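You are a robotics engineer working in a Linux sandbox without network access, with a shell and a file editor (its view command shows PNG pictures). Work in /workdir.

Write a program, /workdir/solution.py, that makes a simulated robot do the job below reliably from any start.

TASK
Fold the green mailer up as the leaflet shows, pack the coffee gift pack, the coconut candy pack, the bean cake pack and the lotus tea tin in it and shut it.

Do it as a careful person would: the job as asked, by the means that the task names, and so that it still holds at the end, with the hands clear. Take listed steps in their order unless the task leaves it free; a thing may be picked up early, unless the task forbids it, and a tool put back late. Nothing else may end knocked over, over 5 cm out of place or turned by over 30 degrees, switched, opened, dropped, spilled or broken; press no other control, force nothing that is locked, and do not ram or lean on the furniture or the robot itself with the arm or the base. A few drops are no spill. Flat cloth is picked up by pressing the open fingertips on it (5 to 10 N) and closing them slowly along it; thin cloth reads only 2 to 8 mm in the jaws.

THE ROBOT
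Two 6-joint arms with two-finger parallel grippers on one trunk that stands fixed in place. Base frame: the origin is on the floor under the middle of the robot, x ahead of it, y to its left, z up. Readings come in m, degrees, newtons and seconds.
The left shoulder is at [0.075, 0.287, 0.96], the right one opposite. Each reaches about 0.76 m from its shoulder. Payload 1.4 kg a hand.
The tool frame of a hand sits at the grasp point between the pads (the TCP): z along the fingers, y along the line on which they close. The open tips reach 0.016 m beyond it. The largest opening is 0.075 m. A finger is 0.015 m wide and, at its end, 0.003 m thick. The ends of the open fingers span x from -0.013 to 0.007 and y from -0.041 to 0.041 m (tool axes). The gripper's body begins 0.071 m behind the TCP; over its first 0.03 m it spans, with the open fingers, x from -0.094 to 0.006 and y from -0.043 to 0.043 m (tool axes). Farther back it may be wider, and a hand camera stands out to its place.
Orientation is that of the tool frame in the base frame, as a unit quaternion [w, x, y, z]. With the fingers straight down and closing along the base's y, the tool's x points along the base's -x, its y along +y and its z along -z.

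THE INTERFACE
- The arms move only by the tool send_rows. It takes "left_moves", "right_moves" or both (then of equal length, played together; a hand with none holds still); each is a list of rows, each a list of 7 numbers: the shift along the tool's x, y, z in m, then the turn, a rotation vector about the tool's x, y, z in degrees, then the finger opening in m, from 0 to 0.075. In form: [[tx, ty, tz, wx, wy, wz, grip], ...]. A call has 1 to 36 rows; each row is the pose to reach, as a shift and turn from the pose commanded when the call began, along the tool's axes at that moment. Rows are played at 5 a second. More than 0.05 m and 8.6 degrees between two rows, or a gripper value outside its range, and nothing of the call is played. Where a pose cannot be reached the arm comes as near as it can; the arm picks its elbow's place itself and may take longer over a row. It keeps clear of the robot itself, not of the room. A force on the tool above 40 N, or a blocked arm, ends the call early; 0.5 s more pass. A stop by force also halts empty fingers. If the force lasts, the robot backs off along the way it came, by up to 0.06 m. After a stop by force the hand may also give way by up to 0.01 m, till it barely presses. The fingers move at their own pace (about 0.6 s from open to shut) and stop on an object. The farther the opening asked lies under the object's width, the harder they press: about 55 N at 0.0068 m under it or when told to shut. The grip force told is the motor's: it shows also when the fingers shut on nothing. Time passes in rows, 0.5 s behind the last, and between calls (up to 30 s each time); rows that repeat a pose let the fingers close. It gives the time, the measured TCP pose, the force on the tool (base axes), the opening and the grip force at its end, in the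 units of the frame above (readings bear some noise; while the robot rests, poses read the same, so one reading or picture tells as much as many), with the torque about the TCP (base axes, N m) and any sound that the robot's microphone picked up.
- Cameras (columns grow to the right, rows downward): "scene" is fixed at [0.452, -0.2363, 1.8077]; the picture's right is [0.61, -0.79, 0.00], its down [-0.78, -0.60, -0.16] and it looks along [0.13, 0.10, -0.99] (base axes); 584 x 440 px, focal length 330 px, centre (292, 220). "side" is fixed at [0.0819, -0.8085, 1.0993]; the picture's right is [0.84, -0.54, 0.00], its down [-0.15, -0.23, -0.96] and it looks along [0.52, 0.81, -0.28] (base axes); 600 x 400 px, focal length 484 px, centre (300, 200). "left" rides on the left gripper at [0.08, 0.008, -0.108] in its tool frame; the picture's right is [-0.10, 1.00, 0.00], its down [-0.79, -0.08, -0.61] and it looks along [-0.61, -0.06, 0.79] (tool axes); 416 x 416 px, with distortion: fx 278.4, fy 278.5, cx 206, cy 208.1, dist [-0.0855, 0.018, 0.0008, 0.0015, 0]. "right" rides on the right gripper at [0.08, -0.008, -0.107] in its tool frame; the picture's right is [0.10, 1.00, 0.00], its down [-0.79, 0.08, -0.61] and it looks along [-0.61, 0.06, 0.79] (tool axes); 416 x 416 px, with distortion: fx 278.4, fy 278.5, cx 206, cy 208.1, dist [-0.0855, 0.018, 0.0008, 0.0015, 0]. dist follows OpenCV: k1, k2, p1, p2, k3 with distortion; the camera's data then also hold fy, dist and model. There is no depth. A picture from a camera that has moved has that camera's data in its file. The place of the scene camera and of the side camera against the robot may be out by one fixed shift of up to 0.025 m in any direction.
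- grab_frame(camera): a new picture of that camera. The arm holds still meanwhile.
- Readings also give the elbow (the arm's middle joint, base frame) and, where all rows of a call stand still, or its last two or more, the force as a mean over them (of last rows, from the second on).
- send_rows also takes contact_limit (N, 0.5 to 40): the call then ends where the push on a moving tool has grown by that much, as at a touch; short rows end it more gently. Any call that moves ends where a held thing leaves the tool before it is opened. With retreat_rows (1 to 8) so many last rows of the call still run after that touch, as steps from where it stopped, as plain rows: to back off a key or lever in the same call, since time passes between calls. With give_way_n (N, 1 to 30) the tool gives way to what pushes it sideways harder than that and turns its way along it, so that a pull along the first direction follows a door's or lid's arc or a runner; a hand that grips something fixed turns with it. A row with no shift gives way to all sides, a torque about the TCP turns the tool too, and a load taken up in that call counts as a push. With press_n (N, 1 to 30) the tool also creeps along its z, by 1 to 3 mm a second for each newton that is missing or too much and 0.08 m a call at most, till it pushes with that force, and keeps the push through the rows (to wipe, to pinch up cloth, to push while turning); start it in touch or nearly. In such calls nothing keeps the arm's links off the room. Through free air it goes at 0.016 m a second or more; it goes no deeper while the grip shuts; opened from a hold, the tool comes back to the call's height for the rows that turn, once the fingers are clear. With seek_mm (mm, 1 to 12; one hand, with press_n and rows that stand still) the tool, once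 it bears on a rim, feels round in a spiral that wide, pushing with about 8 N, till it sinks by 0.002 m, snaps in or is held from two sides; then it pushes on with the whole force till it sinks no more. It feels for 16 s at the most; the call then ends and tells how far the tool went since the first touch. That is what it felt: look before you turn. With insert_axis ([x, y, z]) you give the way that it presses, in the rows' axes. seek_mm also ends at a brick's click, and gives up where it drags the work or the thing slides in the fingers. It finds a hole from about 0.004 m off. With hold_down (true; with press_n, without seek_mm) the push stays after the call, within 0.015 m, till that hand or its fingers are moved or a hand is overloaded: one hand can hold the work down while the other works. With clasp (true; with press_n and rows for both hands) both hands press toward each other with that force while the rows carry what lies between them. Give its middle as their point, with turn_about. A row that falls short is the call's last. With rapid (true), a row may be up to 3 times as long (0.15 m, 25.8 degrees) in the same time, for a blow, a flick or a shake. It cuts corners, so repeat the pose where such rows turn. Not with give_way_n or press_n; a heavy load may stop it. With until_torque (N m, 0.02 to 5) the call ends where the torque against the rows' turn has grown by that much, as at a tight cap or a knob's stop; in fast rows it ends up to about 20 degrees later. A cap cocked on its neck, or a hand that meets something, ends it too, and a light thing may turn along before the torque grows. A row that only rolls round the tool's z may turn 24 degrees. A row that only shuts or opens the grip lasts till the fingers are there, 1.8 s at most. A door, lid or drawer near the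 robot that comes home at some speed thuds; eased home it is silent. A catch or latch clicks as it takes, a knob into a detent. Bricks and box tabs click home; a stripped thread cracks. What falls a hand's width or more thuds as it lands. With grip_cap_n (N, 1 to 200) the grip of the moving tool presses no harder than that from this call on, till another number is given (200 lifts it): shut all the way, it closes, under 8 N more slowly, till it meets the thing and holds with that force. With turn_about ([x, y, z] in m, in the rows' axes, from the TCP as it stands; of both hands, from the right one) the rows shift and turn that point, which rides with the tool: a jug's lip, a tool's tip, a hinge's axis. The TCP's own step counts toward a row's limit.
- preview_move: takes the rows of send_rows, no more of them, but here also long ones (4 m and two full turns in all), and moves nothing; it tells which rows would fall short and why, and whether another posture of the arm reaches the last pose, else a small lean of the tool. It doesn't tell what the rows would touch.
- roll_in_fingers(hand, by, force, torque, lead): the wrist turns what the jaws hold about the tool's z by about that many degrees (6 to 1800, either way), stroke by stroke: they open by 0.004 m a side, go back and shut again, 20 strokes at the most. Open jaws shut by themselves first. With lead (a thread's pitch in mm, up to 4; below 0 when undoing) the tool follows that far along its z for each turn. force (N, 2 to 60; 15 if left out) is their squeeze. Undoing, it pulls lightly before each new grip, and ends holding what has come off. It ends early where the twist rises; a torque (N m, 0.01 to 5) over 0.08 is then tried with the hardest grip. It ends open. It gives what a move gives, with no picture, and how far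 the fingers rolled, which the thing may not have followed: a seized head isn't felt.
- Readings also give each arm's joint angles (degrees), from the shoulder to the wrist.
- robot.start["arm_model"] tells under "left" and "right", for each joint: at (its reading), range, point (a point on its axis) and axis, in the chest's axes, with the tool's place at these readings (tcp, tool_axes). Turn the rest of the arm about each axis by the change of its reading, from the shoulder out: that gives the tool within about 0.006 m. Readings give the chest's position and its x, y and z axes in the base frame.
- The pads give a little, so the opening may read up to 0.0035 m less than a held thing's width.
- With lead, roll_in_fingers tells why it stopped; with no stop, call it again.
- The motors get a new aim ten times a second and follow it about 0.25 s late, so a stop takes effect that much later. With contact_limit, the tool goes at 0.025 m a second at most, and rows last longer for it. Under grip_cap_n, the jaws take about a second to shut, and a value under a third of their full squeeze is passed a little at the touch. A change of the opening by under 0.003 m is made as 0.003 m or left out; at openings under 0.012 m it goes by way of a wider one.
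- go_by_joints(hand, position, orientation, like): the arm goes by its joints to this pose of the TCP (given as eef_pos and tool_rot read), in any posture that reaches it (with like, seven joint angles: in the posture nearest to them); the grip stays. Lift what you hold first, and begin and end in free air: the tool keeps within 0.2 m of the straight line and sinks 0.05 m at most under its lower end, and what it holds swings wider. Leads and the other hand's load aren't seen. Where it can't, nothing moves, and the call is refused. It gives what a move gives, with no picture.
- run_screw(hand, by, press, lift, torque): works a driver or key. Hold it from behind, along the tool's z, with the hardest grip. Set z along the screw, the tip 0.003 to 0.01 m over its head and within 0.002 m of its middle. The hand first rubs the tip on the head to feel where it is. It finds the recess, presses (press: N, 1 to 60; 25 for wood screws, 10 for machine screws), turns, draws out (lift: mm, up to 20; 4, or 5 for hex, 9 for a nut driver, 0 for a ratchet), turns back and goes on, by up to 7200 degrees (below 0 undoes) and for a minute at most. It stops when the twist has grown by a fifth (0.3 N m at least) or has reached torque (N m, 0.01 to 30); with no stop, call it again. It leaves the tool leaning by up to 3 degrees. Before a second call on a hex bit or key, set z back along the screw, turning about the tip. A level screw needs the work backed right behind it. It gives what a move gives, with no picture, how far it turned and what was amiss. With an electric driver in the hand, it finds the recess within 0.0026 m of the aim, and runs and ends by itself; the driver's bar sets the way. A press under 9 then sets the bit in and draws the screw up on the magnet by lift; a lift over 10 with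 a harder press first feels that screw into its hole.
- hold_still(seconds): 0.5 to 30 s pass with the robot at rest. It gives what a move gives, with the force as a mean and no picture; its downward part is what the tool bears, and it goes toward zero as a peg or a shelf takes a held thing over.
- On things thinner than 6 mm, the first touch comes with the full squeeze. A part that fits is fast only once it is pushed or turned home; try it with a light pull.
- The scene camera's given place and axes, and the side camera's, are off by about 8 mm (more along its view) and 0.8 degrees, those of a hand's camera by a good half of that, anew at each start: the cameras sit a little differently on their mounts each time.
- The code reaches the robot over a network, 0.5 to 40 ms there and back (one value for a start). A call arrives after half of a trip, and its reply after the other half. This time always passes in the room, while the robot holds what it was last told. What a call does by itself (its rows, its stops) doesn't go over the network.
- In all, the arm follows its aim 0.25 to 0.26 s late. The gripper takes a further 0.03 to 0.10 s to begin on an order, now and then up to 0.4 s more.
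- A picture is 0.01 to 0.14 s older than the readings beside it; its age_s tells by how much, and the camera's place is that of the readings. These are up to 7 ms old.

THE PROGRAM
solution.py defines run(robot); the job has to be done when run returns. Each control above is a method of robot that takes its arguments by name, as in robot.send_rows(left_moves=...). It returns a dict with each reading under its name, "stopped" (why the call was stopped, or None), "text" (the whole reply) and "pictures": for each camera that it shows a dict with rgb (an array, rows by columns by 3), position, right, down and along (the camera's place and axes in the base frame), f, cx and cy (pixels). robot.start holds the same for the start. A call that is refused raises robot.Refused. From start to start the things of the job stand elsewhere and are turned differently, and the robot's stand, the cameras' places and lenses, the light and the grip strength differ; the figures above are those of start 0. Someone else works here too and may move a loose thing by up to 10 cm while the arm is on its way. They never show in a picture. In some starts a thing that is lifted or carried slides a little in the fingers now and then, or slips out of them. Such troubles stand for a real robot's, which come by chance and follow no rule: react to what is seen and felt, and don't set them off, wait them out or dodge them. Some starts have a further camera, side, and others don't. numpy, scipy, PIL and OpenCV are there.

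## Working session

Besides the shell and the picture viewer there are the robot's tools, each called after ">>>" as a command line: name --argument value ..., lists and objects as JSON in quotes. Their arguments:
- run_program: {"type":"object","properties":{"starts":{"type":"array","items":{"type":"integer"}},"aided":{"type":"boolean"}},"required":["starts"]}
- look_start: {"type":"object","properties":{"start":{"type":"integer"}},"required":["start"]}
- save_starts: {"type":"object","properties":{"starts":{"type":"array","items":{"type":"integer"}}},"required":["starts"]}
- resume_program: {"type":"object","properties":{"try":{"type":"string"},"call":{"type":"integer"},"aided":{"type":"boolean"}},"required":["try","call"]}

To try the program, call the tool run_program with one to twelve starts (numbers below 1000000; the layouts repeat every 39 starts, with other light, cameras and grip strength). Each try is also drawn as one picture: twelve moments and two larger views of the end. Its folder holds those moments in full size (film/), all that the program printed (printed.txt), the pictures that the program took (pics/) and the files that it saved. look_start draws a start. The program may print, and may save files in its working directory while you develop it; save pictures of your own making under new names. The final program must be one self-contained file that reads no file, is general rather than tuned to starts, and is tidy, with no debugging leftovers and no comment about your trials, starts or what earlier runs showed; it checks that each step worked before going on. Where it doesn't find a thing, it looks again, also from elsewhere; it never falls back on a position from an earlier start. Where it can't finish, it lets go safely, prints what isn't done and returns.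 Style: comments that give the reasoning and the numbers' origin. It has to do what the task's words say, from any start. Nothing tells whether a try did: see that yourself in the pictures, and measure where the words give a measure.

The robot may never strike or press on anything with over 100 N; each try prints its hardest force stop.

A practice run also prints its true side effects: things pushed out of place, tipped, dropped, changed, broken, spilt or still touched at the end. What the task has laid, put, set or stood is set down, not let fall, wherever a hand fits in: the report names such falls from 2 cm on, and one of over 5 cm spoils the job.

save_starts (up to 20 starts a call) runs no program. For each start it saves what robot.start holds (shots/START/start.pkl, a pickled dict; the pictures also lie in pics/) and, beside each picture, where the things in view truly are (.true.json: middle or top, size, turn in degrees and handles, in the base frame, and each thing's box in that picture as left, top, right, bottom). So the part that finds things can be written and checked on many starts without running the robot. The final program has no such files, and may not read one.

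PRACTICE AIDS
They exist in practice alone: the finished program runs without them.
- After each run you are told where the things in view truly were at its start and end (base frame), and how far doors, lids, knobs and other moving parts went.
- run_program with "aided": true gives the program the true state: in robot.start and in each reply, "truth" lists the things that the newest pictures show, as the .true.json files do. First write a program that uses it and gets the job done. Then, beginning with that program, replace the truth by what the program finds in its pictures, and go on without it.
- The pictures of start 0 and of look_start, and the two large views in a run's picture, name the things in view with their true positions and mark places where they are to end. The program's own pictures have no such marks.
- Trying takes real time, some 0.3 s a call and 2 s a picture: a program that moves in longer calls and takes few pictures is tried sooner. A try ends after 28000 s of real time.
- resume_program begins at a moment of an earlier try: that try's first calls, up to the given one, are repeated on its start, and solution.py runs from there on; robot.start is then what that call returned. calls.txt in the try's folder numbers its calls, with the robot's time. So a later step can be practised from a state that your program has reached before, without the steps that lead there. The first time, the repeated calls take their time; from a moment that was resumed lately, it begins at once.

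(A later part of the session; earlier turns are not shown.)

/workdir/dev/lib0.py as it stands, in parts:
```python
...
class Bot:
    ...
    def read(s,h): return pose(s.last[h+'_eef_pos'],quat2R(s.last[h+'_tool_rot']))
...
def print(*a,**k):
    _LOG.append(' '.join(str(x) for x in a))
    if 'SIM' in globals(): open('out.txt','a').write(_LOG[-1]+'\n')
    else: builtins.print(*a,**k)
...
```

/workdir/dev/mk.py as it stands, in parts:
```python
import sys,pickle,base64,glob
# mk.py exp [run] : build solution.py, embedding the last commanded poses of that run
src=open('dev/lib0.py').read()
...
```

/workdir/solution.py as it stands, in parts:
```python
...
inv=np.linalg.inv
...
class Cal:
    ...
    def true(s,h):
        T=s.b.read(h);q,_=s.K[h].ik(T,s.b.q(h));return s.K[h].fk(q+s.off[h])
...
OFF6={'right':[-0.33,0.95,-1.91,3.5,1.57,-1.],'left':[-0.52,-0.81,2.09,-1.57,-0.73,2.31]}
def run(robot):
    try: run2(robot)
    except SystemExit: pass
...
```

```bash
mkdir -p /workdir/src && cd /workdir && cat > src/a_geo.py <<'E'
import math

import cv2
import numpy as np
from scipy.ndimage import map_coordinates
from scipy.optimize import least_squares

# Lengths are in mm and forces in N throughout; only the robot's calls use metres.
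TABLE = 720.0
UP = np.array([0.0, 0.0, 1.0])


class Failed(Exception):
    """A step could not be done; the text says what is missing."""


# ---------------------------------------------------------------- geometry

def turn(vector):
    """Rotation matrix of a rotation vector in radians."""
    return cv2.Rodrigues(np.asarray(vector, float))[0]


def turn_vector(R):
    angle = math.acos(min(1.0, max(-1.0, (np.trace(R) - 1) / 2)))
    if angle > 3.0:
        return cv2.Rodrigues(np.ascontiguousarray(R))[0].ravel()
    axis = np.array([R[2, 1] - R[1, 2], R[0, 2] - R[2, 0], R[1, 0] - R[0, 1]])
    return axis * (0.5 if angle < 1e-4 else angle / (2 * math.sin(angle)))


def sin(degrees):
    return math.sin(math.radians(degrees))


def cos(degrees):
    return math.cos(math.radians(degrees))


def rot_x(degrees):
    c, s = cos(degrees), sin(degrees)
    return np.array([[1, 0, 0], [0, c, -s], [0, s, c]])


def rot_y(degrees):
    c, s = cos(degrees), sin(degrees)
    return np.array([[c, 0, s], [0, 1, 0], [-s, 0, c]])


def rot_z(degrees):
    c, s = cos(degrees), sin(degrees)
    return np.array([[c, -s, 0], [s, c, 0], [0, 0, 1]])


def pose(p=(0, 0, 0), R=np.eye(3)):
    T = np.eye(4)
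    T[:3, :3], T[:3, 3] = R, p
    return T


def nudge(six):
    """Pose of a small shift (first three) and turn (last three, radians)."""
    return pose(six[:3], turn(six[3:]))


def inverse(T):
    return pose(-T[:3, :3].T @ T[:3, 3], T[:3, :3].T)


def apply(T, points):
    return np.asarray(points, float) @ T[:3, :3].T + T[:3, 3]


def on_table(x, y, yaw):
    return pose((x, y, TABLE), rot_z(yaw))


def yaw_of(T):
    return math.degrees(math.atan2(T[1, 0], T[0, 0]))


def unit(v):
    v = np.asarray(v, float)
    return v / (np.linalg.norm(v, axis=-1, keepdims=True) + 1e-12)


def from_quaternion(q):
    w, x, y, z = unit(q)
    return np.array([[1 - 2 * (y * y + z * z), 2 * (x * y - w * z), 2 * (x * z + w * y)],
                     [2 * (x * y + w * z), 1 - 2 * (x * x + z * z), 2 * (y * z - w * x)],
                     [2 * (x * z - w * y), 2 * (y * z + w * x), 1 - 2 * (x * x + y * y)]])


def lean(toward, tilt, yaw):
    """A hand's orientation: turned by yaw about the vertical (0: camera on the near side,
    jaws closing along y), then the fingertips swung by tilt toward the azimuth given."""
    return rot_z(toward) @ rot_y(-tilt) @ rot_z(yaw - toward) @ rot_y(180)


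# ---------------------------------------------------------------- the arms
# Both arms are the same chain (figures from robot.start["arm_model"]): a vertical axis, three
# parallel ones, a wrist that swings sideways, and a roll. Angles here are in radians and have
# the same sense for both arms.

SIGN = {'left': 1, 'right': -1}
SHOULDER_Z, SHOULDER_OUT, UPPER_ARM, FOREARM, WRIST = 960.0, 20.0, 264.0, 252.3, 74.0
ELBOW_BEND = math.radians(13.75)
WRIST_TO_TCP = np.array([44.0, 0.0, 166.0])
LIMITS = np.radians([[-145, 145], [-88, 118], [2, 175], [-88, 88], [-88, 88], [-118, 118]])


def chain(side, q):
    """The tool's pose, and each joint's axis and a point on it."""
    out = np.array([math.cos(q[0]), math.sin(q[0]), 0.0])
    across = np.array([-out[1], out[0], 0.0])
    points = [np.array([60.0, 300.0 * SIGN[side], SHOULDER_Z])]
    pitch = q[1] + q[2] + q[3]
    for length, slope in ((SHOULDER_OUT, math.pi / 2), (UPPER_ARM, q[1]),
                          (FOREARM, q[1] + q[2] - ELBOW_BEND), (WRIST, pitch)):
        points.append(points[-1] + length * (math.sin(slope) * out + math.cos(slope) * UP))
    wrist = rot_z(math.degrees(q[0])) @ rot_y(math.degrees(pitch))
    R = wrist @ rot_x(math.degrees(q[4])) @ rot_z(math.degrees(q[5]))
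    axes = np.array([UP, across, across, across, wrist[:, 0], R[:, 2]])
    return pose(points[-1] + R @ WRIST_TO_TCP, R), axes, np.array(points + points[-1:])


def forward(side, q):
    return chain(side, q)[0]


def solve(side, T):
    """Joint angles for a pose, and the room left to the nearest limit in degrees (< 0: none)."""
    R = T[:3, :3]
    x, y, z = T[:3, 3] - R @ WRIST_TO_TCP - (60.0, 300.0 * SIGN[side], SHOULDER_Z)
    azimuth = math.atan2(y, x)
    local = rot_z(-math.degrees(azimuth)) @ R
    pitch = math.atan2(local[0, 2], local[2, 2]) % (2 * math.pi)
    swing = -math.asin(min(1.0, max(-1.0, local[1, 2])))
    roll = math.atan2(local[1, 0], local[1, 1])
    out = math.hypot(x, y) - SHOULDER_OUT - WRIST * math.sin(pitch)
    high = z - WRIST * math.cos(pitch)
    c = (out * out + high * high - UPPER_ARM ** 2 - FOREARM ** 2) / (2 * UPPER_ARM * FOREARM)
    bend = math.acos(min(1.0, max(-1.0, c)))
    shoulder = math.atan2(out, high) - math.atan2(FOREARM * math.sin(bend),
                                                  UPPER_ARM + FOREARM * math.cos(bend))
    elbow = bend + ELBOW_BEND
    q = np.array([azimuth, shoulder, elbow, pitch - shoulder - elbow, swing, roll])
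    room = min((q - LIMITS[:, 0]).min(), (LIMITS[:, 1] - q).min(), 2 * (0.96 - c))
    return q, math.degrees(room)


def torques(side, q, point, force):
    """What the joints must give for the hand to push with this force at this point."""
    _, axes, points = chain(side, q)
    return np.einsum('ij,ij->i', axes, np.cross(point - points, force)) / 1000

E
python3 - <<'E'
exec(open('/workdir/src/a_geo.py').read())
import pickle
np.set_printoptions(precision=2,suppress=True,linewidth=160)
E=[];F=[]
for i in range(39):
    st=pickle.load(open(f'/workdir/shots/{i}/start.pkl','rb'))
    for h,s in SIGN.items():
        T=pose(np.array(st[h+'_eef_pos'])*1e3,from_quaternion(st[h+'_tool_rot']));q,r=solve(h,T)
        j=np.array(st[h+'_joint angles'])[[0,1,3,4,5,6]];u=np.array([-s*j[0],j[1],j[2],j[3],-s*(j[4]-90),-s*j[5]])
        E.append(np.degrees(q)-u);F.append(np.abs(forward(h,q)-T).max())
print(np.mean(E,0),np.std(E,0),max(F))
L=pickle.load(open('/workdir/runs/005_start6/log.pkl','rb'));E=[]
for e in L:
    if e[0]=='pic':continue
    st=e[1]
    for h,s in SIGN.items():
        T=pose(np.array(st[h+'_eef_pos'])*1e3,from_quaternion(st[h+'_tool_rot']));q,r=solve(h,T)
        j=np.array(st[h+'_joint angles'])[[0,1,3,4,5,6]];u=np.array([-s*j[0],j[1],j[2],j[3],-s*(j[4]-90),-s*j[5]])
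        E.append(np.degrees(q)-u)
print(np.mean(E,0),np.std(E,0))
print({tuple(np.round(pickle.load(open(f'/workdir/shots/{i}/start.pkl','rb'))['chest position'],3)) for i in range(39)})
print(L[3][1].keys() if L[3][0]!='pic' else L[4][1].keys())
E
python3 dev/kcal.py 2>&1 | grep -E "cost|rms"
```

```text
[-0.01 -0.01  0.07 -0.05 -0.02 -0.  ] [0.05 0.05 0.07 0.06 0.05 0.05] 6.66773303237278e-10
[-0.    0.04  0.01 -0.03 -0.    0.01] [0.04 0.05 0.07 0.08 0.06 0.05]
{(np.float64(-0.0), np.float64(-0.0), np.float64(0.96))}
dict_keys(['stopped', 'text', 'clock', 'left_eef_pos', 'left_tool_rot', 'left_contact_force', 'left_mean force', 'left_moment', 'left_finger_gap', 'left_gripper_force', 'left_joint angles', 'left_elbow', 'right_eef_pos', 'right_tool_rot', 'right_contact_force', 'right_mean force', 'right_moment', 'right_finger_gap', 'right_gripper_force', 'right_joint angles', 'right_elbow', "right joints allow a turn about the tool's z of", 'chest position', 'chest axes', 'truth'])
0 cost 62.43476214930651 off [-0.33  0.95 -1.91  3.5   1.57 -1.  ] cam [ 1.6 -2.9 11.2] [-0.29  0.45  0.17] compl deg/Nm [0. 0. 0. 0. 0. 0.] bl [0. 0. 0. 0. 0. 0.]
  rms [1.67 2.01 1.42 0.41 0.24 0.22]
1 cost 51.40748016453627 off [-0.36  1.23 -1.31  3.35  1.43 -1.05] cam [ 1.8 -3.7 11.3] [-0.27  0.35  0.11] compl deg/Nm [-0.   -0.02 -0.2   1.08  0.08 -0.06] bl [0. 0. 0. 0. 0. 0.]
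  rms [1.25 1.83 1.25 0.45 0.28 0.22]
2 cost 45.67357694360798 off [-0.39  0.87 -1.47  3.21  1.41 -1.07] cam [ 1.8 -4.  11.9] [-0.22  0.37  0.11] compl deg/Nm [-0.   -0.   -0.15  1.26 -1.3  -0.05] bl [ 0.    0.03 -0.05  0.11  0.47 -0.13]
  rms [1.17 1.72 1.22 0.39 0.34 0.22]
0 cost 52.03832493214436 off [-0.52 -0.81  2.09 -1.57 -0.73  2.31] cam [-2.9 -5.3  8. ] [-0.34  0.11  0.13] compl deg/Nm [0. 0. 0. 0. 0. 0.] bl [0. 0. 0. 0. 0. 0.]
  rms [1.07 0.93 1.36 0.33 0.26 0.15]
1 cost 38.811381113924185 off [-0.51 -2.38 -0.58 -1.63 -0.7   2.32] cam [-2.8 -5.8  8.8] [-0.32  0.14  0.14] compl deg/Nm [-0.    0.12  0.54  0.06  0.2   0.08] bl [0. 0. 0. 0. 0. 0.]
  rms [0.78 1.01 0.85 0.3  0.25 0.16]
2 cost 38.10635847535209 off [-0.5  -2.12 -0.68 -1.66 -0.71  2.33] cam [-2.8 -5.6  8.8] [-0.38  0.13  0.14] compl deg/Nm [-0.    0.11  0.57  0.02  1.52  0.07] bl [ 0.   -0.07 -0.03  0.05 -0.3   0.19]
  rms [0.73 0.96 0.83 0.31 0.25 0.15]
```

```bash
cd /workdir && cat > src/b_box.py <<'E'

# ---------------------------------------------------------------- the mailer
# Mailer frame: origin on the table under the middle of the floor, x toward the lid, y to the
# left. The outline and creases were measured on rectified pictures of the flat blank. A crease's
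# angle is 0 when flat and 90 in the finished box.

CARD = 2.6
WALL_X, EAR_Y, SIDE_Y, LID_X, TUCK_X, WING_Y = 56.5, 100.0, 103.3, 114.1, 224.0, 92.4
TOP_Y, INNER_Y, RIM_Y = 161.3, 168.1, 222.6


def both_halves(half):
    return half + [(x, -y) for x, y in half[::-1] if y]


def make_panels():
    """name: (parent, point on the crease, its axis, outline on the flat blank), parents first."""
    panels = {
        'floor': (None, None, None, both_halves([(-WALL_X, SIDE_Y), (WALL_X, SIDE_Y)])),
        'front': ('floor', (-WALL_X, 0), (0, 1), both_halves([(-LID_X, EAR_Y), (-WALL_X, EAR_Y)])),
        'back': ('floor', (WALL_X, 0), (0, -1), both_halves([(WALL_X, EAR_Y), (LID_X, EAR_Y)])),
        'lid': ('back', (LID_X, 0), (0, -1), both_halves([(LID_X, WING_Y), (TUCK_X, WING_Y)])),
        'tuck': ('lid', (TUCK_X, 0), (0, -1), both_halves(
            [(TUCK_X, 86.7), (255, 86.7), (265.3, 84), (272.6, 76.7), (275.3, 66.5)]))}
    ear = [(59.5, EAR_Y), (59.5, 148), (62, 150.8), (96.5, 150.8), (109.7, 126), (112, EAR_Y)]
    wing = [(116.5, WING_Y), (117.6, 101.3), (126.6, 114.4), (139.8, 126.3), (160, 140), (200, 140),
            (216.5, WING_Y)]
    for side, s in SIGN.items():
        for name, parent, crease, outline in (
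                ('front ear', 'front', EAR_Y, [(-x, y) for x, y in ear]),
                ('back ear', 'back', EAR_Y, ear),
                ('wing', 'lid', WING_Y, wing),
                ('outer', 'floor', SIDE_Y, [(-57.3, SIDE_Y), (-57.3, TOP_Y), (57.3, TOP_Y), (57.3, SIDE_Y)]),
                ('top', side + ' outer', TOP_Y, [(-53.3, TOP_Y), (-53.3, INNER_Y), (53.3, INNER_Y), (53.3, TOP_Y)]),
                ('inner', side + ' top', INNER_Y, [(-53, INNER_Y), (-49.8, RIM_Y), (49.8, RIM_Y), (53, INNER_Y)])):
            panels[f'{side} {name}'] = (parent, (0, s * crease), (s, 0), [(x, s * y) for x, y in outline])
    return panels


PANELS = make_panels()
PANEL_LOW = np.array([np.min(p[3], 0) for p in PANELS.values()])
PANEL_HIGH = np.array([np.max(p[3], 0) for p in PANELS.values()])


class Mailer:
    """Where the mailer lies and how far each crease is folded, as far as is known."""

    def __init__(self, place, folds=None):
        self.place = place
        self.folds = dict.fromkeys(list(PANELS)[1:], 0.0)
        self.folds.update(folds or {})

    def frames(self):
        """For each panel, the pose that takes a point of the flat blank to where it now is."""
        frames = {'floor': self.place}
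        for name, fold in self.folds.items():
            parent, point, axis, _ = PANELS[name]
            R = turn(np.array([*axis, 0.0]) * math.radians(fold))
            pivot = np.array([*point, CARD / 2])
            frames[name] = frames[parent] @ pose(pivot - R @ pivot, R)
        return frames


def panel_gaps(frames, points):
    """Distances from points to the rectangles round the panels (frames stacked in PANELS' order)."""
    local = np.einsum('kpi,kij->kpj', points[None] - frames[:, None, :3, 3], frames[:, :3, :3])
    flat = local[..., :2] - np.clip(local[..., :2], PANEL_LOW[:, None], PANEL_HIGH[:, None])
    return np.sqrt((flat ** 2).sum(-1) + (local[..., 2] - CARD / 2) ** 2) - CARD / 2

E
cat > src/c_body.py <<'E'

# ---------------------------------------------------------------- moving

# Stiffness of the joints in N m / rad, found by pressing on the table. A push is made by
# commanding each joint beyond its place by torque / stiffness.
STIFFNESS = np.array([80.0, 80.0, 80.0, 10.0, 10.0, 10.0])
TIP = np.array([0.0, 0.0, 16.0])
OPEN = 75.0
# Balls (x, y, z, radius in the tool frame) that cover the hand; a finger's y counts from its pad.
FINGER_BALLS = np.array([[0, 1, 11, 6], [-3, 2, 0, 8], [-3, 3, -13, 9], [-19, 3, -14, 10], [-7, 7, -32, 13],
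                         [-35, 7, -34, 14], [-58, 10, -52, 16], [-10, 10, -52, 16]], float)
HAND_BALLS = np.array([[x, y, -80, 27] for x in (-16, -44, -72) for y in (-22, 22)]
                      + [[-44, 0, -120, 35], [-44, 0, -166, 35], [88, 0, -122, 20], [50, 0, -125, 14],
                         [15, 0, -125, 14]], float)
# The robot's own deck, seen in the scene camera: it reaches out to here and is this high.
DECK_X, DECK_Z = 170.0, 900.0


def balls(side, q, gap):
    """Balls that cover an arm from the elbow on."""
    T, _, joints = chain(side, q)
    finger = FINGER_BALLS + (0, gap / 2, 0, 0)
    hand = np.vstack([finger, finger * (1, -1, 1, 1), HAND_BALLS])
    hand[:, :3] = apply(T, hand[:, :3])
    arm = [[*(joints[3] + t * (joints[2] - joints[3])), 38] for t in (0, 0.25, 0.5, 0.75, 1)]
    return np.vstack([hand, arm, [*(joints[4] + 1.5 * (joints[3] - joints[4]) * 0 + 0), 40]])


def ball_gap(a, b):
    return (np.linalg.norm(a[:, None, :3] - b[None, :, :3], axis=2) - a[:, None, 3] - b[None, :, 3]).min()


class Aim:
    """A wish for one hand: its point `tip` at p, turned to R, pushing with `force`."""

    def __init__(self, p, R, gap, force=(0, 0, 0), tip=TIP):
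        self.p, self.R, self.gap = np.array(p, float), R, float(gap)
        self.force, self.tip = np.array(force, float), np.array(tip, float)

    def tool(self):
        return pose(self.p - self.R @ self.tip, self.R)

    def but(self, shift=(0, 0, 0), **changes):
        new = Aim(self.p + shift, self.R, self.gap, self.force, self.tip)
        for name, value in changes.items():
            setattr(new, name, value if name == 'gap' else np.array(value, float))
        return new

    def toward(self, other, t):
        start = apply(self.tool(), other.tip)
        return Aim(start + t * (other.p - start), self.R @ turn(t * turn_vector(self.R.T @ other.R)),
                   self.gap + t * (other.gap - self.gap), self.force + t * (other.force - self.force), other.tip)


class Arm:
    """One arm's readings, its last command, and what is known of its errors."""

    def __init__(self, side, reply):
        self.side = side
        self.offsets = np.zeros(6)      # true joint angles less the read ones
        self.mount = np.zeros(6)        # how the hand's camera sits off its given place
        self.note(reply)
        self.adopt_reading()
        self.gap_command = min(OPEN, self.gap)
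        self.aim = self.here()

    def note(self, reply):
        self.read = pose(np.array(reply[self.side + '_eef_pos']) * 1000,
                         from_quaternion(reply[self.side + '_tool_rot']))
        self.q_read = solve(self.side, self.read)[0]
        self.gap = reply[self.side + '_finger_gap'] * 1000

    def adopt_reading(self):
        self.command = self.read

    def true_joints(self, q_read=None):
        return (self.q_read if q_read is None else q_read) + self.offsets

    def tool(self):
        return forward(self.side, self.true_joints())

    def here(self, tip=TIP):
        T = self.tool()
        return Aim(apply(T, tip), T[:3, :3], self.gap_command, tip=tip)

    def motor_joints(self, aim):
        """The joint command that fulfils an aim, and the room to the joints' limits."""
        q, room = solve(self.side, aim.tool())
        q = q - self.offsets + torques(self.side, q, aim.p, aim.force) / STIFFNESS
        return q, min(room + 3, math.degrees(min((q - LIMITS[:, 0]).min(), (LIMITS[:, 1] - q).min())))

    def balls(self):
        return balls(self.side, self.true_joints(), self.gap)


class Body:
    """Both arms: turns aims into rows and keeps track of what was commanded."""

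    def __init__(self, robot):
        self.robot = robot
        self.arms = {side: Arm(side, robot.start) for side in SIGN}
        self.mailer = None
        self.reply = robot.start

    def other(self, side):
        return self.arms['left' if side == 'right' else 'right']

    def note(self, reply):
        self.reply = reply
        for arm in self.arms.values():
            arm.note(reply)

    def play(self, tracks, **options):
        """Plays lists of (pose, gap) commands, one list a hand. False if they were cut short."""
        count = max(map(len, tracks.values()))
        tracks = {side: track + track[-1:] * (count - len(track)) for side, track in tracks.items()}
        for first in range(0, count, 36):
            moves = {}
            for side, track in tracks.items():
                back = inverse(self.arms[side].command)
                moves[side + '_moves'] = [
                    [*map(float, (back @ T)[:3, 3] / 1000), *map(float, np.degrees(turn_vector((back @ T)[:3, :3]))),
                     min(max(gap, 0.0), OPEN) / 1000] for T, gap in track[first:first + 36]]
            self.note(self.robot.send_rows(**moves, **options))
            short = any('out of reach' in key for key in self.reply)
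            for side, track in tracks.items():
                arm = self.arms[side]
                arm.command, arm.gap_command = track[first:first + 36][-1]
                if short or self.reply['stopped']:
                    arm.adopt_reading()
                    arm.aim = arm.here(arm.aim.tip)
            if short or self.reply['stopped']:
                return False
        return True

    def rows(self, side, joints, gaps):
        """Commands through these joint angles, split where a step is over a row's limits."""
        arm = self.arms[side]
        last, track = solve(side, arm.command)[0], []
        for q, gap in zip(joints, gaps):
            step = inverse(forward(side, last)) @ forward(side, q)
            parts = math.ceil(max(np.linalg.norm(step[:3, 3]) / 47, np.linalg.norm(turn_vector(step[:3, :3])) / 0.142,
                                  1e-6))
            track += [(forward(side, last + (q - last) * (i + 1) / parts), gap) for i in range(parts)]
            last = q
        return track

    def move(self, step=20.0, swing=7.0, rest=0, options=None, **ways):
        """Moves the hands in straight lines through their aims, by `step` mm or `swing` degrees a row."""
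        tracks = {}
        for side, way in ways.items():
            arm, aims = self.arms[side], []
            for goal in way:
                start = aims[-1] if aims else arm.aim
                count = math.ceil(max(np.linalg.norm(goal.p - apply(start.tool(), goal.tip)) / step,
                                      math.degrees(np.linalg.norm(turn_vector(start.R.T @ goal.R))) / swing,
                                      np.linalg.norm(goal.force - start.force) / 8, 1e-6) - 1e-7)
                aims += [start.toward(goal, (i + 1) / count) for i in range(count)]
            joints = [arm.motor_joints(aim) for aim in aims]
            if min(room for _, room in joints) < 0:
                raise Failed(f'the {side} hand cannot reach where it is needed')
            tracks[side] = self.rows(side, [q for q, _ in joints], [aim.gap for aim in aims])
            tracks[side] += tracks[side][-1:] * rest
            arm.aim = aims[-1]
        return self.play(tracks, **(options or {}))

    def clearance(self, side, q, gap, frames, others):
        """How far an arm at these true joint angles stays from everything it should not touch."""
        mine = balls(side, q, gap)
        centres, radii = mine[:, :3], mine[:, 3]
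        deck = np.hypot(np.maximum(centres[:, 0] - DECK_X, 0), np.maximum(centres[:, 2] - DECK_Z, 0))
        gaps = [(centres[:, 2] - radii).min() - TABLE - 10, (deck - radii).min(), ball_gap(mine, others) - 15]
        if frames is not None:
            gaps.append((panel_gaps(frames, centres) - radii).min())
        return min(gaps)

    def route(self, side, goal, gap):
        """True joint angles that lead to the goal through free air, by way of random higher
        postures if the direct way is barred. Near both ends only their own clearance is asked."""
        start = self.arms[side].true_joints()
        frames = self.mailer and np.array(list(self.mailer.frames().values()))
        others = self.other(side).balls()
        ends = [(q, self.clearance(side, q, gap, frames, others)) for q in (start, goal)]

        def free(a, b):
            for t in np.linspace(0, 1, 2 + int(np.abs(b - a).max() / 0.04))[1:]:
                q = a + t * (b - a)
                wanted = min([25.0] + [room - 2 + 25 * np.abs(q - end).max() for end, room in ends])
                if self.clearance(side, q, gap, frames, others) < wanted:
                    return False
            return True

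        if free(start, goal):
            return [goal]
        random = np.random.default_rng(0)
        for attempt in range(400):
            spread = 0.1 + attempt / 400
            stops = []
            for t in ((0.5,), (0.1, 0.9))[attempt % 2]:
                lift = random.uniform(0, spread)
                q = start + (t + random.normal(0, 0.15)) * (goal - start) + random.normal(0, spread / 3, 6)
                stops.append(np.clip(q + lift * np.array([0, -1, 0, 1, 0, 0]), LIMITS[:, 0] + 0.1, LIMITS[:, 1] - 0.1))
            if all(free(a, b) for a, b in zip([start] + stops, stops + [goal])):
                return stops + [goal]
        raise Failed(f'the {side} hand finds no free way')

    def travel(self, rest=1, **goals):
        """Takes hands through free air to their aims, by the joints."""
        tracks = {}
        for side, aim in goals.items():
            arm = self.arms[side]
            goal, room = arm.motor_joints(aim)
            if room < 0:
                raise Failed(f'the {side} hand cannot reach where it is needed')
            stops = self.route(side, arm.true_joints(goal), aim.gap)
            stops = [solve(side, arm.command)[0]] + [q - arm.offsets for q in stops[:-1]] + [goal]
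            joints = [a + t * (b - a) for a, b in zip(stops, stops[1:])
                      for t in np.linspace(0, 1, 2 + int(np.abs(b - a).max() / 0.25))[1:]]
            tracks[side] = self.rows(side, joints, [aim.gap] * len(joints))
            tracks[side] += tracks[side][-1:] * rest
            arm.aim = aim
        return self.play(tracks)

E
sed -i 's/return np.vstack(\[hand, arm, \[\*(joints\[4\] + 1.5 \* (joints\[3\] - joints\[4\]) \* 0 + 0), 40\]\])/return np.vstack([hand, arm, [*(joints[4] + 35 * np.cross(axes[3], unit(joints[4] - joints[3])) * -1), 35]])/; s/    T, _, joints = chain(side, q)\n    finger/XX/' src/c_body.py
python3 - <<'E'
import re
s=open('/workdir/src/c_body.py').read()
s=s.replace("    T, _, joints = chain(side, q)\n    finger","    T, axes, joints = chain(side, q)\n    finger")
s=s.replace("[*(joints[4] + 35 * np.cross(axes[3], unit(joints[4] - joints[3])) * -1), 35]","[*(joints[4] - 55 * axes[4]), 35]")
open('/workdir/src/c_body.py','w').write(s)
E
cat > dev/harness.py <<'E'

# ======== dev harness ========
import pickle, time, builtins, os, traceback, copy
np.set_printoptions(precision=1, suppress=True, linewidth=170)
def log(*a):
    open('out.txt', 'a').write(' '.join(str(x) for x in a) + '\n')
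SHORT = {'front wall': 'front', 'back wall': 'back', 'lid': 'lid'}
for _s in SIGN:
    for _a, _b in (('front ear', 'front ear'), ('back ear', 'back ear'), ('outer wall', 'outer'), ('wall top', 'top'), ('inner wall', 'inner'), ('lid wing', 'wing')):
        SHORT[f'{_s} {_a}'] = f'{_s} {_b}'
class Spy:
    """records every call"""
    def __init__(s, robot):
        s.r = robot; s.start = robot.start; s.Refused = robot.Refused; s.n = 0; s.truth = robot.start.get('truth'); s.rec = []; s.t0 = time.time(); s.clock = robot.start['clock']; s.npic = 0
    def __getattr__(s, name):
        f = getattr(s.r, name)
        def call(**kw):
            r = f(**kw); s.n += 1
            if r.get('truth'): s.truth = r['truth']
            s.clock = r.get('clock', s.clock)
            if name == 'grab_frame': s.npic += 1
            for k, v in r.items():
                if 'out of reach' in k or 'sound' in k or 'hear' in k or (k == 'stopped' and v): log('   !!', s.n, k[:30], str(v)[:200])
            return r
        return call
def true_state(spy):
    out = {}; box = None
    for t in spy.truth or []:
        n = t['name']
        if n == 'green mailer': box = t
        elif 'now' in t: out[SHORT.get(n[13:], n[13:])] = t['now']
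    return box, out
def true_place(spy):
    box, _ = true_state(spy)
    return on_table(box['centre'][0] * 1e3, box['centre'][1] * 1e3, box['yaw'] + 90)
def state(spy):
    box, f = true_state(spy)
    s = ' '.join('%s=%.0f' % (''.join(w[0] for w in k.split()) if ' ' in k else k, v) for k, v in f.items() if abs(v) > 0.7)
    if box: s += ' box(%.0f %.0f %.0f y%.0f t%.0f)' % (box['centre'][0] * 1e3, box['centre'][1] * 1e3, box['centre'][2] * 1e3 - 721, (box['yaw'] + 270) % 360 - 180, box['tilt'])
    return s
def variant(tag):
    for i in range(99):
        try: os.makedirs(f'/tmp/lock_{tag}_{i}'); return i
        except FileExistsError: pass
def run(robot):
    spy = Spy(robot)
    try: experiment(spy)
    except SystemExit: pass
    except Exception: log(traceback.format_exc()[-900:])
    log('end: calls', spy.n, 'pics', spy.npic, 'clock', spy.clock, 'real %.0f' % (time.time() - spy.t0))
E
cat > dev/build.py <<'E'
import sys,glob
src=''.join(open(f).read() for f in sorted(glob.glob('/workdir/src/*.py')))
if len(sys.argv)>1:
    src=src.replace('\ndef run(robot):','\ndef run_final(robot):')
    src+=open('/workdir/dev/harness.py').read()+''.join(open(f'/workdir/dev/{a}.py').read() for a in sys.argv[1:])
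compile(src,'solution.py','exec')
open('/workdir/solution.py','w').write(src)
E
cat > dev/x1.py <<'E'
def experiment(spy):
    b=Body(spy); B=true_place(spy); rec=[]
    rng=np.random.default_rng(int(abs(spy.start['left_eef_pos'][0])*1e4))
    park={h:Aim((230,s*520,960),lean(s*60,10,s*50),75) for h,s in SIGN.items()}
    b.travel(**park)
    rec.append(('scene',spy.grab_frame(camera='scene')['pictures']['scene'],spy.truth))
    b.mailer=Mailer(B)
    for h,s in SIGN.items():
        n=0;arm=b.arms[h]
        while n<15:
            p=apply(B,[rng.uniform(-90,160),rng.uniform(-130,130)+30*s,rng.uniform(60,170)])
            if n==0: p=apply(B,[0,0,rng.uniform(180,260)])
            a=Aim(p,lean(-s*rng.uniform(-60,120),rng.uniform(0,55),-s*rng.uniform(-70,120)),75 if n%2==0 else 0)
            T=a.tool();cam=apply(T,[80,0,-108]);al=T[:3,:3]@[-0.61+0.35*0.79,0,0.79+0.35*0.61]
            hit=apply(inverse(B),cam+al*(720-cam[2])/al[2])
            if al[2]>-0.6 or abs(hit[0]-40)>90 or abs(hit[1])>120: continue
            q,room=solve(h,T)
            if room<6 or b.clearance(h,q,75,None,b.other(h).balls())<35: continue
            n+=1;q0=arm.q_read.copy()
            try: b.travel(**{h:a})
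            except Failed as e: log(e);continue
            r=spy.grab_frame(camera=h)
            rec.append((h,r['pictures'][h],spy.truth,arm.read,arm.command,q0,arm.gap,b.reply['clock']))
        b.travel(**{h:park[h]})
    pickle.dump((B,rec),open('cal.pkl','wb'))
E
python3 dev/build.py x1; cat > dev/ld.py <<'E'
import glob,pickle,sys,os
exec(''.join(open(f).read() for f in sorted(glob.glob('/workdir/src/*.py'))))
np.set_printoptions(precision=2,suppress=True,linewidth=170)
E
cat > dev/fake.py <<'E'
# dry run of solution.py on a robot that simply follows its commands
import pickle,json,sys,os,numpy as np
os.makedirs('/tmp/fake',exist_ok=True);os.chdir('/tmp/fake');open('out.txt','w')
G={};exec(open('/workdir/solution.py').read(),G)
from scipy.spatial.transform import Rotation as Rot
class Fake:
    class Refused(Exception):pass
    def __init__(s,i):
        s.start=pickle.load(open(f'/workdir/shots/{i}/start.pkl','rb'));s.start['truth']=json.load(open(f'/workdir/shots/{i}/pics/000_scene.true.json'))['things'];s.st=dict(s.start)
    def send_rows(s,**kw):
        for h in('left','right'):
            if h+'_moves' not in kw: continue
            T0=G['pose'](s.st[h+'_eef_pos'],G['from_quaternion'](s.st[h+'_tool_rot']));L=T0
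            for r in kw[h+'_moves']:
                T=T0@G['pose'](r[:3],G['turn'](np.radians(r[3:6])));D=np.linalg.inv(L)@T;L=T
                assert np.linalg.norm(D[:3,3])<=0.05 and np.degrees(np.linalg.norm(G['turn_vector'](D[:3,:3])))<=8.6,(D)
            q=Rot.from_matrix(T[:3,:3]).as_quat();s.st.update({h+'_eef_pos':T[:3,3],h+'_tool_rot':q[[3,0,1,2]],h+'_finger_gap':r[6]});n=len(kw[h+'_moves'])
        s.st['clock']+=n/5+0.5;return dict(s.st)
    def grab_frame(s,camera): return {'pictures':s.start['pictures']}
G['run'](Fake(int(sys.argv[1])));print(open('out.txt').read())
E
time python3 dev/fake.py 3
```

```text
end: calls 64 pics 31 clock 98.89999999999998 real 0

real	0m1.320s
user	0m1.168s
sys	0m0.105s
```

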